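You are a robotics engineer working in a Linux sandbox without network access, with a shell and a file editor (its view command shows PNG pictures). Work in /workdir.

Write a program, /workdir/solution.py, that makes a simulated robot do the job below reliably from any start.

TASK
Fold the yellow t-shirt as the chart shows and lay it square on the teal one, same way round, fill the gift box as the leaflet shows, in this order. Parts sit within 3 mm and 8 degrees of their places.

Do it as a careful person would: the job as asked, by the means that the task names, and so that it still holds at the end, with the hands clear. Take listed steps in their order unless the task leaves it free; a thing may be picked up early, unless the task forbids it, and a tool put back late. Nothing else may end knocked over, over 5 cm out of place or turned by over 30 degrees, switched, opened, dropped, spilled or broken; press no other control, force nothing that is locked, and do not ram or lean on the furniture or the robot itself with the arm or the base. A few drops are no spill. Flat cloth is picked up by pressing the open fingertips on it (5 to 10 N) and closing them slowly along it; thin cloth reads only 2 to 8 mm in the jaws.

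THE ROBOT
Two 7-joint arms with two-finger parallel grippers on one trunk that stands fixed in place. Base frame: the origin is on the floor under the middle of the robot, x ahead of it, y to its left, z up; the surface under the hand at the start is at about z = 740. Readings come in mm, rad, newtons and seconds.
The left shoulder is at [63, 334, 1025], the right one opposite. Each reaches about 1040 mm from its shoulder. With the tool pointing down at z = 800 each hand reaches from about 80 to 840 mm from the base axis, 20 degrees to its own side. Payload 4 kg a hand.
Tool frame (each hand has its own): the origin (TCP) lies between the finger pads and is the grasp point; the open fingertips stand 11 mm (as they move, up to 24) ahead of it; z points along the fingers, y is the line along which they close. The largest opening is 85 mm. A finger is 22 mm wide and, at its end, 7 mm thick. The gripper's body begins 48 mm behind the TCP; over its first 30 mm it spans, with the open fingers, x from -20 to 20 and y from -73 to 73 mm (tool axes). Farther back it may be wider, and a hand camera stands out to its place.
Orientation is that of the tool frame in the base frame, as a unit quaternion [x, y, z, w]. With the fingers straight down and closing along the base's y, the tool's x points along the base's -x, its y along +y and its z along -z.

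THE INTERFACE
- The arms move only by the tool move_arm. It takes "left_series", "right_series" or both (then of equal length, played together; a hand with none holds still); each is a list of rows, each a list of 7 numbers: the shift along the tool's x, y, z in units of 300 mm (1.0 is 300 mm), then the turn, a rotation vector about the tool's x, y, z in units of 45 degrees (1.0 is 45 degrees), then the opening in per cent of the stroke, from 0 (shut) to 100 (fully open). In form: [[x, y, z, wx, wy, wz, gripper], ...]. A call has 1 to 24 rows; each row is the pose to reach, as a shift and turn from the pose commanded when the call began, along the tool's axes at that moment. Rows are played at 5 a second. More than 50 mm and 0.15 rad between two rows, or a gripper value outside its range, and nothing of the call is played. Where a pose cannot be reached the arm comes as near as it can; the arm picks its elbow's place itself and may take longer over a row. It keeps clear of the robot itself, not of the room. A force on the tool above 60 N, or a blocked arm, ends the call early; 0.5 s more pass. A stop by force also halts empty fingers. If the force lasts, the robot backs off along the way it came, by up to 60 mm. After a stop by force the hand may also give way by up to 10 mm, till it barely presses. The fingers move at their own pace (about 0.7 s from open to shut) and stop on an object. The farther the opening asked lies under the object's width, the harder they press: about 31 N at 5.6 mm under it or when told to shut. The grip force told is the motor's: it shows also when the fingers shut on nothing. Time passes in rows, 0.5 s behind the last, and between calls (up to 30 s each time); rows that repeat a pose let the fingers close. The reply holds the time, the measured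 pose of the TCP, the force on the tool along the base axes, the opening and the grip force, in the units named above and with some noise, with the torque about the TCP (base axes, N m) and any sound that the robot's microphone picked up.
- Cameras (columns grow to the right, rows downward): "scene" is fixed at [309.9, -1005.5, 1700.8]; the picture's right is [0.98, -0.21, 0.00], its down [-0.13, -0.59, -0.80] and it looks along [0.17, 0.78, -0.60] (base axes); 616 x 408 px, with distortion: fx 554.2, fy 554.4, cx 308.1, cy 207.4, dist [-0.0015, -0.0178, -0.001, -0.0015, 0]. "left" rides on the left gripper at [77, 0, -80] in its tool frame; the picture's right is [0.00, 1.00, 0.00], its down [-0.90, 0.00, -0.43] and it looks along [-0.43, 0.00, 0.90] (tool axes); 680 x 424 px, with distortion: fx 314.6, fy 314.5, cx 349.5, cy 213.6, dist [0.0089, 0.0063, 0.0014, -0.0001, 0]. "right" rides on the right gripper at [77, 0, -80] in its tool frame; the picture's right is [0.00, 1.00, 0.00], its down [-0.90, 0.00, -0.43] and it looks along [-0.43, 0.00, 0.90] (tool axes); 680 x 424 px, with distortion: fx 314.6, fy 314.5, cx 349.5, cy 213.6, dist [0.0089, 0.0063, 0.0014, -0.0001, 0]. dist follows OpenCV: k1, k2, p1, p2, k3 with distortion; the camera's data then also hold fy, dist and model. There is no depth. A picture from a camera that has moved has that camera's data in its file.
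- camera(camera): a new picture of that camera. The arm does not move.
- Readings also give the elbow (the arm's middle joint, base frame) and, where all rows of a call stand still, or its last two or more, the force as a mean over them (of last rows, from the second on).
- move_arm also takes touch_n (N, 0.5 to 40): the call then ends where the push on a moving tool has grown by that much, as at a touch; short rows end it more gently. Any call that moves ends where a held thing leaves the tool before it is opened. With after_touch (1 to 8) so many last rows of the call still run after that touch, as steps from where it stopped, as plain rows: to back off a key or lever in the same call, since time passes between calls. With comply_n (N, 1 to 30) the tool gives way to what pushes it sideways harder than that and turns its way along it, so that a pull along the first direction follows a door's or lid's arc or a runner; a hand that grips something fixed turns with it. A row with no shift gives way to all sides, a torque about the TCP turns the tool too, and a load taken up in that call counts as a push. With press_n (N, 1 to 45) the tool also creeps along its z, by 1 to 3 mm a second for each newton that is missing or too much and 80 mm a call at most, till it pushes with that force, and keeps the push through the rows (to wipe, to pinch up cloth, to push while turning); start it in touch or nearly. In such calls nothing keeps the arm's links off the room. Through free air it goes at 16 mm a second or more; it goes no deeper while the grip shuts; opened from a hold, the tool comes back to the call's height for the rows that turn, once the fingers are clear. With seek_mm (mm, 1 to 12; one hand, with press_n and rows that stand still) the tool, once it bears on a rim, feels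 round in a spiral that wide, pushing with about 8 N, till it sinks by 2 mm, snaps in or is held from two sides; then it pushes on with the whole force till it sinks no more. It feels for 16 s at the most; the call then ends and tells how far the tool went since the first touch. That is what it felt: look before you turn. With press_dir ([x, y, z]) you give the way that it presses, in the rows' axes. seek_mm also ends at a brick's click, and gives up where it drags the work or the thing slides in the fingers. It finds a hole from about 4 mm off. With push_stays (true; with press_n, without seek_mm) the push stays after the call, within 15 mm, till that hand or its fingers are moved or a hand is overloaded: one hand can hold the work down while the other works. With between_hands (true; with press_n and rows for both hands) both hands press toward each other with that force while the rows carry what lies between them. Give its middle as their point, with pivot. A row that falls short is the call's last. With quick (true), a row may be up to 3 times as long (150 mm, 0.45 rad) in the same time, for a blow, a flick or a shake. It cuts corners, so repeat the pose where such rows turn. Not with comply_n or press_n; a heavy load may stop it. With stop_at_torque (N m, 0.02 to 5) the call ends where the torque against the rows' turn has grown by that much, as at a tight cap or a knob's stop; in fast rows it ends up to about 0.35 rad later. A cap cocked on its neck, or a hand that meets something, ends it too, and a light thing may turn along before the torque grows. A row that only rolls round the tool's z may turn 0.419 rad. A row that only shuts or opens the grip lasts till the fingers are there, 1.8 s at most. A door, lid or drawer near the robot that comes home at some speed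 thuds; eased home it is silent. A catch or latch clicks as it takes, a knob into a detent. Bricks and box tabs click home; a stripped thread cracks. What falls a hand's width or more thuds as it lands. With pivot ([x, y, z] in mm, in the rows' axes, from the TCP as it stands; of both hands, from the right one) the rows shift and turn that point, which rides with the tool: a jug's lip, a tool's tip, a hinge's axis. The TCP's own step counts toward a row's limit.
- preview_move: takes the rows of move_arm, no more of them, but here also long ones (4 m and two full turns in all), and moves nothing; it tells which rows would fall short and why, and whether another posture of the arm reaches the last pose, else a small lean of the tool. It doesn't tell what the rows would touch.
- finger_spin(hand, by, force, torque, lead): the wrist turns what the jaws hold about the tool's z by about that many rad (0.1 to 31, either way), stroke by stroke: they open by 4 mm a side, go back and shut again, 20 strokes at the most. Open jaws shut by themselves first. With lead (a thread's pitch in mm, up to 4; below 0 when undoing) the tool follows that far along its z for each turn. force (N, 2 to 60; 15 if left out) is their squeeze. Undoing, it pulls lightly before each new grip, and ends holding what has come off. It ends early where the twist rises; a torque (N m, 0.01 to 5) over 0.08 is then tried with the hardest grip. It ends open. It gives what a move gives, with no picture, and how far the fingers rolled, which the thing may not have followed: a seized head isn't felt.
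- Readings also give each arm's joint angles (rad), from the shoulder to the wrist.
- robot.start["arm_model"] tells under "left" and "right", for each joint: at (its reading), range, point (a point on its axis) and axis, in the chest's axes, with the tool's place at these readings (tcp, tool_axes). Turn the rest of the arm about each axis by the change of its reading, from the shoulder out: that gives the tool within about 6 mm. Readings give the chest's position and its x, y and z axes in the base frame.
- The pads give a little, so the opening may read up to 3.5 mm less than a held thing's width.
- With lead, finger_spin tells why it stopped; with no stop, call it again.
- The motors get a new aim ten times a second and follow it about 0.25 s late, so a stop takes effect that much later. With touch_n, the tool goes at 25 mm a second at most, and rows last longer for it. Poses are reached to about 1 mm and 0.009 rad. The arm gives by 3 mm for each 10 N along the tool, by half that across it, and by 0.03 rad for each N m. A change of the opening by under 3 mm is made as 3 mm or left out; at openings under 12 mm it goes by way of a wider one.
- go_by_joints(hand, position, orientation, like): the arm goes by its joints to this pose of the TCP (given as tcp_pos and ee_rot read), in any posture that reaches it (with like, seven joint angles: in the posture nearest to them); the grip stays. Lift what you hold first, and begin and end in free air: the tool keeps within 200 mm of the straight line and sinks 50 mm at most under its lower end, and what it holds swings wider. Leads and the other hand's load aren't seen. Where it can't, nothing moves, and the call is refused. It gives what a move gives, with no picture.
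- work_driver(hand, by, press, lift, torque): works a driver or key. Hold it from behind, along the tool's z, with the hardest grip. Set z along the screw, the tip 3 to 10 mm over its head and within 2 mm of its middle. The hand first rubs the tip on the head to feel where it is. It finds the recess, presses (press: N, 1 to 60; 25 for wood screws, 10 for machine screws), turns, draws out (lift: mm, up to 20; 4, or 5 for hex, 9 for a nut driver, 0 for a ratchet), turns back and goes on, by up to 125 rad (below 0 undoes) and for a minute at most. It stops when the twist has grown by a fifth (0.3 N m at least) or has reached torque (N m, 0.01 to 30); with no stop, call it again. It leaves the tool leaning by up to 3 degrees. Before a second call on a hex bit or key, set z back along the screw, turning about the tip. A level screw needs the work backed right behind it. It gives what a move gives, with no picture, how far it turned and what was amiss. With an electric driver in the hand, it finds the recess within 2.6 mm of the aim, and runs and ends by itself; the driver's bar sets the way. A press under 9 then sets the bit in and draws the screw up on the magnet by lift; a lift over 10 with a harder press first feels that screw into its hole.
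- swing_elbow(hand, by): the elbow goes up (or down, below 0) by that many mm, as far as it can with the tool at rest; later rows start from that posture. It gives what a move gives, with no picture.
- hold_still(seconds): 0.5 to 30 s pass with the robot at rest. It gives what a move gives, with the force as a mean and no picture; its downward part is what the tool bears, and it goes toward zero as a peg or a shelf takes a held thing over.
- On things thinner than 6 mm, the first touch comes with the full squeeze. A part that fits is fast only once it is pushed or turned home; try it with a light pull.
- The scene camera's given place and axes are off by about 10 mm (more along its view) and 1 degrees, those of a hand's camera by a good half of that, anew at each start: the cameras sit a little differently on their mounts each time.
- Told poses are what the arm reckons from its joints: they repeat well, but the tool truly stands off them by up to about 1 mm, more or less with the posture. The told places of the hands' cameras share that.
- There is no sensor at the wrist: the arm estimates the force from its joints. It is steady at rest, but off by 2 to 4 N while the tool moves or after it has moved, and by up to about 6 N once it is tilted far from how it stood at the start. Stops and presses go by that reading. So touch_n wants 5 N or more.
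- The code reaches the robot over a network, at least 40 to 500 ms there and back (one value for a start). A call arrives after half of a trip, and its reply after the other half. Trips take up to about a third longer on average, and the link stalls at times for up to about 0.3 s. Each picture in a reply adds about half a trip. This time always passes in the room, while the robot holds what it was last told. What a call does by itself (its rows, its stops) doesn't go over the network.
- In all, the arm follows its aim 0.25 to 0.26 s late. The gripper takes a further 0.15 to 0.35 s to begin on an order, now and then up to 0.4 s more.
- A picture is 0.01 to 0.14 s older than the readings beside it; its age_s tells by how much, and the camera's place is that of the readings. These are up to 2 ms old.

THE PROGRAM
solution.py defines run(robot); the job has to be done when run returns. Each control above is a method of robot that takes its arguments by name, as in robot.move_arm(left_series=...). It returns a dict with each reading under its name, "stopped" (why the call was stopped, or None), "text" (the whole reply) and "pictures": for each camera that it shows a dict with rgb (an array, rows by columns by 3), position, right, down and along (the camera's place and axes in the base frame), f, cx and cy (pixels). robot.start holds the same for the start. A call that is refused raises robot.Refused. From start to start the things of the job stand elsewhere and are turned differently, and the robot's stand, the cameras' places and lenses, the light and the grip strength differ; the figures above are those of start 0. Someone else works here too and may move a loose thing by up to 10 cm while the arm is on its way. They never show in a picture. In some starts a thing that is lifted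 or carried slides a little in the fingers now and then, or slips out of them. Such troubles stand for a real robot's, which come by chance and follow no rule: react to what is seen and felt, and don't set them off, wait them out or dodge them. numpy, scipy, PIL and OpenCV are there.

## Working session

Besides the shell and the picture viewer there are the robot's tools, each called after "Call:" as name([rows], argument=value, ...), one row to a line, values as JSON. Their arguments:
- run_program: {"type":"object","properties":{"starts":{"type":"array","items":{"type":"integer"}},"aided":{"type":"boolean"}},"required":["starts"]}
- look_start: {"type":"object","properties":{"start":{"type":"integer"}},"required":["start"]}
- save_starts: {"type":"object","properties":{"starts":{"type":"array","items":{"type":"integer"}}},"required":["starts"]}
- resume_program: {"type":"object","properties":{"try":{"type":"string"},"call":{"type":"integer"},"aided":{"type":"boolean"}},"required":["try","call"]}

Start 0 reads:
time_s: 0.0
left_tcp_pos: [531.7, 310.8, 1034.7]
left_ee_rot: [0.0, 1.0, 0.0, 0.0]
left_contact_force: [0.0, 0.0, 0.0]
left_torque: [0.0, 0.0, 0.0]
left_gripper_width: 85.3
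left_grasp_force: 0.0
left_joint angles: [0.668, 0.545, 1.068, 1.41, -0.475, 1.461, -2.754]
left_elbow: [240.0, 198.9, 1381.9]
right_tcp_pos: [441.6, -127.3, 1051.2]
right_ee_rot: [-0.001, 1.0, 0.0, 0.0]
right_contact_force: [0.0, 0.0, 0.0]
right_torque: [0.0, 0.0, 0.0]
right_gripper_width: 85.3
right_grasp_force: 0.0
right_joint angles: [0.04, 0.37, -0.646, 1.466, 0.223, 1.381, 2.447]
right_elbow: [207.9, -331.1, 1419.0]
chest position: [0.0, 0.2, 1024.9]
chest axes: [[1.0, -0.0002, 0.0], [0.0002, 1.0, 0.0], [0.0, 0.0, 1.0]]
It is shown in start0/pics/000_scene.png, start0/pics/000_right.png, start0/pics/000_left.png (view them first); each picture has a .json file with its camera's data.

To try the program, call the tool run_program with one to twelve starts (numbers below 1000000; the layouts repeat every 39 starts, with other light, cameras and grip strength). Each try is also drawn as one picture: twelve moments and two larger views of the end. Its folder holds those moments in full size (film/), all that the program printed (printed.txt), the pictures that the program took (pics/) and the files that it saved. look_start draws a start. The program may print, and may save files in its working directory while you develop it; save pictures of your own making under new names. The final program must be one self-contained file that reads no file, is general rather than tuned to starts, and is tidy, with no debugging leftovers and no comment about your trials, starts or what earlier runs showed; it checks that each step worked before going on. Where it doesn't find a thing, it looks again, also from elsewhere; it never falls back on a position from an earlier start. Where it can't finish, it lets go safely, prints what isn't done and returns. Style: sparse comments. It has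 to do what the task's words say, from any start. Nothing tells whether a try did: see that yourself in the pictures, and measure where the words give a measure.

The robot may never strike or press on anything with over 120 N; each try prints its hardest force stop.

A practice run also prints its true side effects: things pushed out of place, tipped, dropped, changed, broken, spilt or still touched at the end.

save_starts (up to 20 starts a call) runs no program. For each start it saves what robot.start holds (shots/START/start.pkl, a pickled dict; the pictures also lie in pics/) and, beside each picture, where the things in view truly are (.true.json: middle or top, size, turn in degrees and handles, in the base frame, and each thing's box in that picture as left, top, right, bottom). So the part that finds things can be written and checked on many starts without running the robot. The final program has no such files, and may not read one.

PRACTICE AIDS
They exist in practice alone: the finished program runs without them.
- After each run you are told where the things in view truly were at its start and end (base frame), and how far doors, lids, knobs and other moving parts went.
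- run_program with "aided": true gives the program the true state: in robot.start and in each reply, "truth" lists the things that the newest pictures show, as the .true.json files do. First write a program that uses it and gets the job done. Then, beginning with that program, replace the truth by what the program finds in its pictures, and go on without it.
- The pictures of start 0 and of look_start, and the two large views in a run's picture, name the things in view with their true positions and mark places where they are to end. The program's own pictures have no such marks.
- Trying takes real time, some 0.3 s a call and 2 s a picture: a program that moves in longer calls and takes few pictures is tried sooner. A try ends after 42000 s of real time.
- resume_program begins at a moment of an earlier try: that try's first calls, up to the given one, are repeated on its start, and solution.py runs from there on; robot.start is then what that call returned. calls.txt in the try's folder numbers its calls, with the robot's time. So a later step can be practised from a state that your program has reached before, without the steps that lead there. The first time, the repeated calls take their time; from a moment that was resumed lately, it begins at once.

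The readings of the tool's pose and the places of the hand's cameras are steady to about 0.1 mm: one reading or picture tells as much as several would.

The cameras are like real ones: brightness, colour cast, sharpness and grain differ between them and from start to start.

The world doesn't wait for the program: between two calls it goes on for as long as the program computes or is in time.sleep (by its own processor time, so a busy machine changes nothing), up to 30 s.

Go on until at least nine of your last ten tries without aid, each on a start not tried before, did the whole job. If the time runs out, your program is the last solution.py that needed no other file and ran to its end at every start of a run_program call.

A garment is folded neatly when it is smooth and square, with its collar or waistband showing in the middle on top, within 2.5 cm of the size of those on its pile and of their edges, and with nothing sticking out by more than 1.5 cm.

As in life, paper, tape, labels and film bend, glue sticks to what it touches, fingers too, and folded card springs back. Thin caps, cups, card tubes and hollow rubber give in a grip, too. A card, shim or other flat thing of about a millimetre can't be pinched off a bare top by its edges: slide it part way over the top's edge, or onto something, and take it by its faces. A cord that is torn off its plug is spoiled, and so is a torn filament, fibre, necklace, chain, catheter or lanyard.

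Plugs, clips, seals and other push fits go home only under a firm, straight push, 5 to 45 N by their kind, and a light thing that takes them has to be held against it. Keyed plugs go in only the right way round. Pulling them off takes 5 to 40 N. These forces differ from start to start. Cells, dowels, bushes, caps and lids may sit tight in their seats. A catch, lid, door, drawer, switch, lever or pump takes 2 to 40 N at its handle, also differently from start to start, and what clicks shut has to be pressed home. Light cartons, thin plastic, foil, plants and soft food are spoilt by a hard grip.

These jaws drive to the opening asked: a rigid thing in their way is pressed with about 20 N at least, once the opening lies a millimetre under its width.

```bash
cd /workdir; ls -laR . | head -50; cat start0/pics/*.json; nproc; free -g; python3 -V; python3 -c "import cv2, scipy, numpy; print(cv2.__version__, scipy.__version__, numpy.__version__)"
```

```text
.:
total 16
drwxr-xr-x  4 agent agent 4096 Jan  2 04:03 .
drwxr-xr-x 22 root  root  4096 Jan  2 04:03 ..
drwxr-xr-x  2 agent agent 4096 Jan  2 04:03 pics
drwxr-xr-x  3 agent agent 4096 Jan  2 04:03 start0

./pics:
total 8
drwxr-xr-x 2 agent agent 4096 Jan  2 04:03 .
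drwxr-xr-x 4 agent agent 4096 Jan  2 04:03 ..

./start0:
total 12
drwxr-xr-x 3 agent agent 4096 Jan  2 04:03 .
drwxr-xr-x 4 agent agent 4096 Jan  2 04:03 ..
drwxr-xr-x 2 agent agent 4096 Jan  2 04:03 pics

./start0/pics:
total 1056
drwxr-xr-x 2 agent agent   4096 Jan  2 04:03 .
drwxr-xr-x 3 agent agent   4096 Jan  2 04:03 ..
-rw-r--r-- 1 agent agent    269 Jan  1  1970 000_left.json
-rw-r--r-- 1 agent agent 358377 Jan  1  1970 000_left.png
-rw-r--r-- 1 agent agent    270 Jan  1  1970 000_right.json
-rw-r--r-- 1 agent agent 323967 Jan  1  1970 000_right.png
-rw-r--r-- 1 agent agent    276 Jan  1  1970 000_scene.json
-rw-r--r-- 1 agent agent 371437 Jan  1  1970 000_scene.png
{"position": [454.5, 312.1, 1115.0], "right": [-0.0014, 1.0, 0.0004], "down": [0.9035, 0.001, 0.4285], "along": [0.4285, 0.001, -0.9035], "f": 314.6, "cx": 349.5, "cy": 213.6, "fy": 314.5, "dist": [0.0089, 0.0063, 0.0014, -0.0001, 0], "model": "radial", "age_s": 0.034}{"position": [365.2, -127.9, 1131.4], "right": [-0.0028, 1.0, 0.0018], "down": [0.903, 0.0017, 0.4297], "along": [0.4297, 0.0028, -0.903], "f": 314.6, "cx": 349.5, "cy": 213.6, "fy": 314.5, "dist": [0.0089, 0.0063, 0.0014, -0.0001, 0], "model": "radial", "age_s": 0.015}{"position": [309.9, -1005.5, 1700.8], "right": [0.9767, -0.2147, 0.0], "down": [-0.129, -0.5865, -0.7996], "along": [0.1717, 0.781, -0.6005], "f": 554.2, "cx": 308.1, "cy": 207.4, "fy": 554.4, "dist": [-0.0015, -0.0178, -0.001, -0.0015, 0], "model": "radial", "age_s": 0.018}2
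               total        used        free      shared  buff/cache   available
Mem:               3           0           3           0           0           3
Swap:              0           0           0
Python 3.13.15
4.12.0 1.16.1 2.3.5
```

View /workdir/start0/pics/000_scene.png

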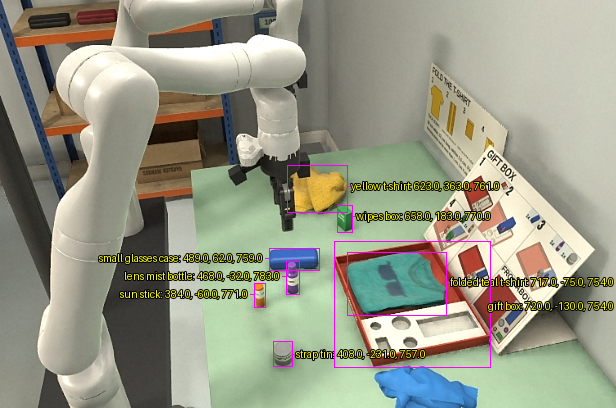

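View /workdir/start0/pics/000_right.png

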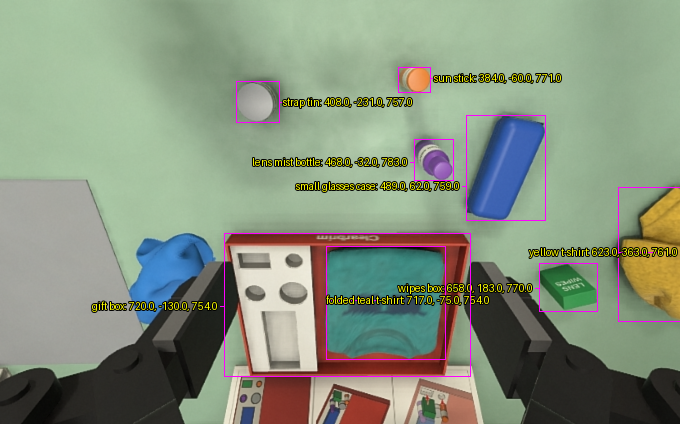

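View /workdir/start0/pics/000_left.png

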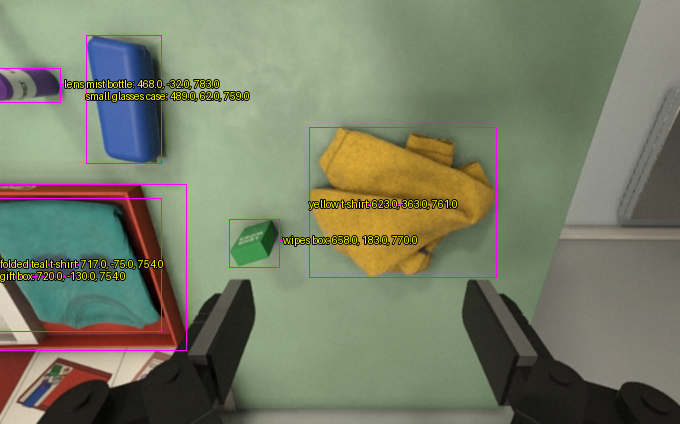

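Call:
save_starts(starts=[0,1,2,3,4,5,6,7,8,9,10,11,12,13,14,15,16,17,18,19])

```text
shots/0: start.pkl, pics/000_scene.true.json, pics/000_right.true.json, pics/000_left.true.json
shots/1: start.pkl, pics/000_scene.true.json, pics/000_right.true.json, pics/000_left.true.json
shots/2: start.pkl, pics/000_scene.true.json, pics/000_right.true.json, pics/000_left.true.json
shots/3: start.pkl, pics/000_scene.true.json, pics/000_right.true.json, pics/000_left.true.json
shots/4: start.pkl, pics/000_scene.true.json, pics/000_right.true.json, pics/000_left.true.json
shots/5: start.pkl, pics/000_scene.true.json, pics/000_right.true.json, pics/000_left.true.json
shots/6: start.pkl, pics/000_scene.true.json, pics/000_right.true.json, pics/000_left.true.json
shots/7: start.pkl, pics/000_scene.true.json, pics/000_right.true.json, pics/000_left.true.json
shots/8: start.pkl, pics/000_scene.true.json, pics/000_right.true.json, pics/000_left.true.json
shots/9: start.pkl, pics/000_scene.true.json, pics/000_right.true.json, pics/000_left.true.json
shots/10: start.pkl, pics/000_scene.true.json, pics/000_right.true.json, pics/000_left.true.json
shots/11: start.pkl, pics/000_scene.true.json, pics/000_right.true.json, pics/000_left.true.json
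shots/12: start.pkl, pics/000_scene.true.json, pics/000_right.true.json, pics/000_left.true.json
shots/13: start.pkl, pics/000_scene.true.json, pics/000_right.true.json, pics/000_left.true.json
shots/14: start.pkl, pics/000_scene.true.json, pics/000_right.true.json, pics/000_left.true.json
shots/15: start.pkl, pics/000_scene.true.json, pics/000_right.true.json, pics/000_left.true.json
shots/16: start.pkl, pics/000_scene.true.json, pics/000_right.true.json, pics/000_left.true.json
shots/17: start.pkl, pics/000_scene.true.json, pics/000_right.true.json, pics/000_left.true.json
shots/18: start.pkl, pics/000_scene.true.json, pics/000_right.true.json, pics/000_left.true.json
shots/19: start.pkl, pics/000_scene.true.json, pics/000_right.true.json, pics/000_left.true.json
```

Call:
look_start(start=1)

```text
time_s: 0.0
left_tcp_pos: [421.9, 183.0, 1073.3]
left_ee_rot: [0.0, 1.0, 0.0, 0.0]
left_contact_force: [0.0, 0.0, 0.0]
left_torque: [0.0, 0.0, 0.0]
left_gripper_width: 85.2
left_grasp_force: 0.0
left_joint angles: [0.051, 0.22, -0.421, 1.541, 0.091, 1.4, 2.663]
left_elbow: [150.2, 331.0, 1435.8]
right_tcp_pos: [506.9, -197.4, 1020.6]
right_ee_rot: [0.0, 1.0, 0.0, 0.001]
right_contact_force: [0.0, 0.0, 0.0]
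right_torque: [0.0, 0.0, 0.0]
right_gripper_width: 85.2
right_grasp_force: 0.0
right_joint angles: [-0.251, 0.546, -0.899, 1.419, 0.428, 1.379, 2.485]
right_elbow: [265.0, -391.1, 1387.0]
chest position: [0.2, -0.1, 1024.7]
chest axes: [[1.0, 0.0, 0.0], [0.0, 1.0, 0.0], [0.0, 0.0, 1.0]]
pictures: runs/002_start1/pics/000_scene.png, runs/002_start1/pics/000_right.png, runs/002_start1/pics/000_left.png
```

Call:
save_starts(starts=[20,21,22,23,24,25,26,27,28,29,30,31,32,33,34,35,36,37,38])

```text
shots/20: start.pkl, pics/000_scene.true.json, pics/000_right.true.json, pics/000_left.true.json
shots/21: start.pkl, pics/000_scene.true.json, pics/000_right.true.json, pics/000_left.true.json
shots/22: start.pkl, pics/000_scene.true.json, pics/000_right.true.json, pics/000_left.true.json
shots/23: start.pkl, pics/000_scene.true.json, pics/000_right.true.json, pics/000_left.true.json
shots/24: start.pkl, pics/000_scene.true.json, pics/000_right.true.json, pics/000_left.true.json
shots/25: start.pkl, pics/000_scene.true.json, pics/000_right.true.json, pics/000_left.true.json
shots/26: start.pkl, pics/000_scene.true.json, pics/000_right.true.json, pics/000_left.true.json
shots/27: start.pkl, pics/000_scene.true.json, pics/000_right.true.json, pics/000_left.true.json
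shots/28: start.pkl, pics/000_scene.true.json, pics/000_right.true.json, pics/000_left.true.json
shots/29: start.pkl, pics/000_scene.true.json, pics/000_right.true.json, pics/000_left.true.json
shots/30: start.pkl, pics/000_scene.true.json, pics/000_right.true.json, pics/000_left.true.json
shots/31: start.pkl, pics/000_scene.true.json, pics/000_right.true.json, pics/000_left.true.json
shots/32: start.pkl, pics/000_scene.true.json, pics/000_right.true.json, pics/000_left.true.json
shots/33: start.pkl, pics/000_scene.true.json, pics/000_right.true.json, pics/000_left.true.json
shots/34: start.pkl, pics/000_scene.true.json, pics/000_right.true.json, pics/000_left.true.json
shots/35: start.pkl, pics/000_scene.true.json, pics/000_right.true.json, pics/000_left.true.json
shots/36: start.pkl, pics/000_scene.true.json, pics/000_right.true.json, pics/000_left.true.json
shots/37: start.pkl, pics/000_scene.true.json, pics/000_right.true.json, pics/000_left.true.json
shots/38: start.pkl, pics/000_scene.true.json, pics/000_right.true.json, pics/000_left.true.json
```

```bash
cd /workdir; ls; ls -R shots/0; cat shots/0/pics/000_scene.true.json; echo; cat shots/0/pics/000_right.true.json; python3 -c "
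import pickle
d=pickle.load(open('shots/0/start.pkl','rb'))
for k,v in d.items():
    if k=='pictures':
        for c,p in v.items(): print(c,{a:(b if a!='rgb' else b.shape) for a,b in p.items()})
    else: print(k,v)
"; pip list 2>/dev/null; which gcc g++ cc clang
```

```text
pics
runs
shots
start0
shots/0:
pics
start.pkl

shots/0/pics:
000_left.json
000_left.png
000_left.true.json
000_right.json
000_right.png
000_right.true.json
000_scene.json
000_scene.png
000_scene.true.json
{"time_s": 0.0, "things": [{"name": "yellow t-shirt", "centre": [623.0, 363.0, 761.0], "corners": [[720.0, 418.0, 744.0], [600.0, 490.0, 755.0], [515.0, 294.0, 747.0], [612.0, 256.0, 754.0]], "top_z": 808.0, "own_corners": [[588.0, 358.0, 751.0], [614.0, 366.0, 741.0], [649.0, 314.0, 741.0], [543.0, 419.0, 741.0]], "lies_open": 0.22, "neck": [657.0, 413.0, 743.0], "box": [287, 165, 347, 212]}, {"name": "small glasses case", "centre": [489.0, 62.0, 759.0], "size": [50.0, 125.0, 38.0], "yaw": 80.0, "tilt": 0, "foot_top_z": [740.0, 778.0], "box": [269, 248, 319, 270]}, {"name": "strap tin", "centre": [408.0, -231.0, 757.0], "size": [40.0, 40.0, 34.0], "yaw": 86.0, "tilt": 0, "foot_top_z": [740.0, 774.0], "box": [273, 341, 292, 366]}, {"name": "lens mist bottle", "centre": [468.0, -32.0, 783.0], "size": [28.0, 28.0, 86.0], "yaw": -149.0, "tilt": 0, "foot_top_z": [740.0, 826.0], "box": [286, 261, 299, 294]}, {"name": "sun stick", "centre": [384.0, -60.0, 771.0], "size": [22.0, 22.0, 62.0], "yaw": 2.0, "tilt": 0, "foot_top_z": [740.0, 802.0], "box": [254, 283, 265, 307]}, {"name": "wipes box", "centre": [658.0, 183.0, 770.0], "size": [42.0, 24.0, 60.0], "yaw": -71.0, "tilt": 0, "foot_top_z": [740.0, 800.0], "box": [337, 205, 352, 232]}, {"name": "folded teal t-shirt", "centre": [717.0, -75.0, 754.0],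 "size": [189.0, 229.0, 21.0], "yaw": -90.0, "tilt": 0, "foot_top_z": [744.0, 765.0], "box": [347, 252, 446, 315]}, {"name": "gift box", "centre": [720.0, -130.0, 754.0], "size": [332.0, 262.0, 28.0], "yaw": -90.0, "tilt": 0, "foot_top_z": [740.0, 768.0], "box": [334, 241, 490, 367]}]}
{"time_s": 0.0, "things": [{"name": "yellow t-shirt", "centre": [623.0, 363.0, 761.0], "corners": [[720.0, 418.0, 744.0], [600.0, 490.0, 755.0], [515.0, 294.0, 747.0], [612.0, 256.0, 754.0]], "top_z": 808.0, "own_corners": [[588.0, 358.0, 751.0], [614.0, 366.0, 741.0], [649.0, 314.0, 741.0], [543.0, 419.0, 741.0]], "lies_open": 0.22, "neck": [657.0, 413.0, 743.0], "box": [618, 187, 701, 321]}, {"name": "small glasses case", "centre": [489.0, 62.0, 759.0], "size": [50.0, 125.0, 38.0], "yaw": 80.0, "tilt": 0, "foot_top_z": [740.0, 778.0], "box": [466, 115, 545, 220]}, {"name": "strap tin", "centre": [408.0, -231.0, 757.0], "size": [40.0, 40.0, 34.0], "yaw": 86.0, "tilt": 0, "foot_top_z": [740.0, 774.0], "box": [236, 81, 279, 122]}, {"name": "lens mist bottle", "centre": [468.0, -32.0, 783.0], "size": [28.0, 28.0, 86.0], "yaw": -149.0, "tilt": 0, "foot_top_z": [740.0, 826.0], "box": [414, 139, 453, 180]}, {"name": "sun stick", "centre": [384.0, -60.0, 771.0], "size": [22.0, 22.0, 62.0], "yaw": 2.0, "tilt": 0, "foot_top_z": [740.0, 802.0], "box": [398, 67, 430, 92]}, {"name": "wipes box", "centre": [658.0, 183.0, 770.0], "size": [42.0, 24.0, 60.0], "yaw": -71.0, "tilt": 0, "foot_top_z": [740.0, 800.0], "box": [539, 263, 597, 311]}, {"name": "folded teal t-shirt", "centre": [717.0, -75.0, 754.0], "size": [189.0, 229.0, 21.0], "yaw": -90.0, "tilt": 0, "foot_top_z": [744.0, 765.0], "box": [326, 246, 445, 359]}, {"name": "gift box", "centre": [720.0, -130.0, 754.0], "size": [332.0, 262.0, 28.0], "yaw":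 -90.0, "tilt": 0, "foot_top_z": [740.0, 768.0], "box": [224, 233, 470, 376]}]}stopped None
text time_s: 0.0
left_tcp_pos: [531.7, 310.8, 1034.7]
left_ee_rot: [0.0, 1.0, 0.0, 0.0]
left_contact_force: [0.0, 0.0, 0.0]
left_torque: [0.0, 0.0, 0.0]
left_gripper_width: 85.3
left_grasp_force: 0.0
left_joint angles: [0.668, 0.545, 1.068, 1.41, -0.475, 1.461, -2.754]
left_elbow: [240.0, 198.9, 1381.9]
right_tcp_pos: [441.6, -127.3, 1051.2]
right_ee_rot: [-0.001, 1.0, 0.0, 0.0]
right_contact_force: [0.0, 0.0, 0.0]
right_torque: [0.0, 0.0, 0.0]
right_gripper_width: 85.3
right_grasp_force: 0.0
right_joint angles: [0.04, 0.37, -0.646, 1.466, 0.223, 1.381, 2.447]
right_elbow: [207.9, -331.1, 1419.0]
chest position: [0.0, 0.2, 1024.9]
chest axes: [[1.0, -0.0002, 0.0], [0.0002, 1.0, 0.0], [0.0, 0.0, 1.0]]
time_s 0.0
left_tcp_pos [531.7, 310.8, 1034.7]
left_ee_rot [0.0, 1.0, 0.0, 0.0]
left_contact_force [0.0, 0.0, 0.0]
left_torque [0.0, 0.0, 0.0]
left_gripper_width 85.3
left_grasp_force 0.0
left_joint angles [0.668, 0.545, 1.068, 1.41, -0.475, 1.461, -2.754]
left_elbow [240.0, 198.9, 1381.9]
right_tcp_pos [441.6, -127.3, 1051.2]
right_ee_rot [-0.001, 1.0, 0.0, 0.0]
right_contact_force [0.0, 0.0, 0.0]
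right_torque [0.0, 0.0, 0.0]
right_gripper_width 85.3
right_grasp_force 0.0
right_joint angles [0.04, 0.37, -0.646, 1.466, 0.223, 1.381, 2.447]
right_elbow [207.9, -331.1, 1419.0]
chest position [0.0, 0.2, 1024.9]
chest axes [[1.0, -0.0002, 0.0], [0.0002, 1.0, 0.0], [0.0, 0.0, 1.0]]
scene {'position': array([  309.9, -1005.5,  1700.8]), 'right': array([ 0.9767, -0.2147,  0.    ]), 'down': array([-0.129 , -0.5865, -0.7996]), 'along': array([ 0.1717,  0.781 , -0.6005]), 'f': 554.2, 'cx': 308.1, 'cy': 207.4, 'fy': 554.4, 'dist': array([-0.0015, -0.0178, -0.001 , -0.0015,  0.    ]), 'model': 'radial', 'age_s': 0.018, 'rgb': (408, 616, 3)}
right {'position': array([ 365.2, -127.9, 1131.4]), 'right': array([-0.0028,  1.    ,  0.0018]), 'down': array([0.903 , 0.0017, 0.4297]), 'along': array([ 0.4297,  0.0028, -0.903 ]), 'f': 314.6, 'cx': 349.5, 'cy': 213.6, 'fy': 314.5, 'dist': array([ 0.0089,  0.0063,  0.0014, -0.0001,  0.    ]), 'model': 'radial', 'age_s': 0.015, 'rgb': (424, 680, 3)}
left {'position': array([ 454.5,  312.1, 1115. ]), 'right': array([-1.4e-03,  1.0e+00,  4.0e-04]), 'down': array([0.9035, 0.001 , 0.4285]), 'along': array([ 0.4285,  0.001 , -0.9035]), 'f': 314.6, 'cx': 349.5, 'cy': 213.6, 'fy': 314.5, 'dist': array([ 0.0089,  0.0063,  0.0014, -0.0001,  0.    ]), 'model': 'radial', 'age_s': 0.034, 'rgb': (424, 680, 3)}
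arm_model {'left': {'at': [0.66829, 0.54507, 1.06744, 1.4104, -0.47473, 1.46067, -2.75465], 'range': [[-3.05433, 3.05433], [-2.19911, 2.19911], [-3.05433, 3.05433], [0.03491, 2.53073], [-3.05433, 3.05433], [-2.04204, 2.04204], [-3.05433, 3.05433]], 'point': [[60.0, 330.0, -128.4], [63.3, 334.2, 0.0], [152.9, 271.6, 179.9], [240.3, 198.7, 356.9], [434.0, 271.5, 331.0], [531.6, 311.0, 319.3], [531.6, 310.8, 151.9]], 'axis': [[0.0, 0.0, -1.0], [0.6197, 0.7849, 0.0], [0.4069, -0.3213, 0.8551], [-0.2889, 0.8428, 0.4542], [0.9204, 0.375, -0.1103], [-0.3773, 0.9261, -0.0002], [-0.0003, -0.0004, -1.0]], 'slides': [False, False, False, False, False, False, False], 'tcp': [531.6, 310.7, 9.8], 'tool_axes': [[-1.0, -0.0001, 0.0003], [-0.0001, 1.0, -0.0004], [-0.0003, -0.0004, -1.0]]}, 'right': {'at': [0.04084, 0.36931, -0.64525, 1.46555, 0.2227, 1.37968, 2.44748], 'range': [[-3.05433, 3.05433], [-2.19911, 2.19911], [-3.05433, 3.05433], [0.03491, 2.53073], [-3.05433, 3.05433], [-2.04204, 2.04204], [-3.05433, 3.05433]], 'point': [[60.0, -330.0, -128.4], [60.2, -335.4, 0.0], [136.4, -338.6, 196.2], [208.5, -330.6, 393.8], [361.8, -194.5, 355.8], [441.6, -127.7, 335.7], [441.5, -127.4, 168.3]], 'axis': [[0.0, 0.0, 1.0], [-0.0408, 0.9992, 0.0], [-0.3607, -0.0147, -0.9326], [-0.5929, 0.7754, 0.2171], [-0.7538, -0.6293, 0.189], [-0.6408, 0.7677, 0.0002], [-0.0006, -0.0008, 1.0]], 'slides': [False, False, False, False, False, False, False], 'tcp': [441.6, -127.3, 26.2], 'tool_axes': [[-1.0, -0.0015, -0.0006], [-0.0015, 1.0, 0.0008], [0.0006, 0.0008, -1.0]]}}which: no gcc in (/usr/local/sbin:/usr/local/bin:/usr/sbin:/usr/bin:/sbin:/bin)
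which: no g++ in (/usr/local/sbin:/usr/local/bin:/usr/sbin:/usr/bin:/sbin:/bin)
which: no cc in (/usr/local/sbin:/usr/local/bin:/usr/sbin:/usr/bin:/sbin:/bin)
which: no clang in (/usr/local/sbin:/usr/local/bin:/usr/sbin:/usr/bin:/sbin:/bin)
```

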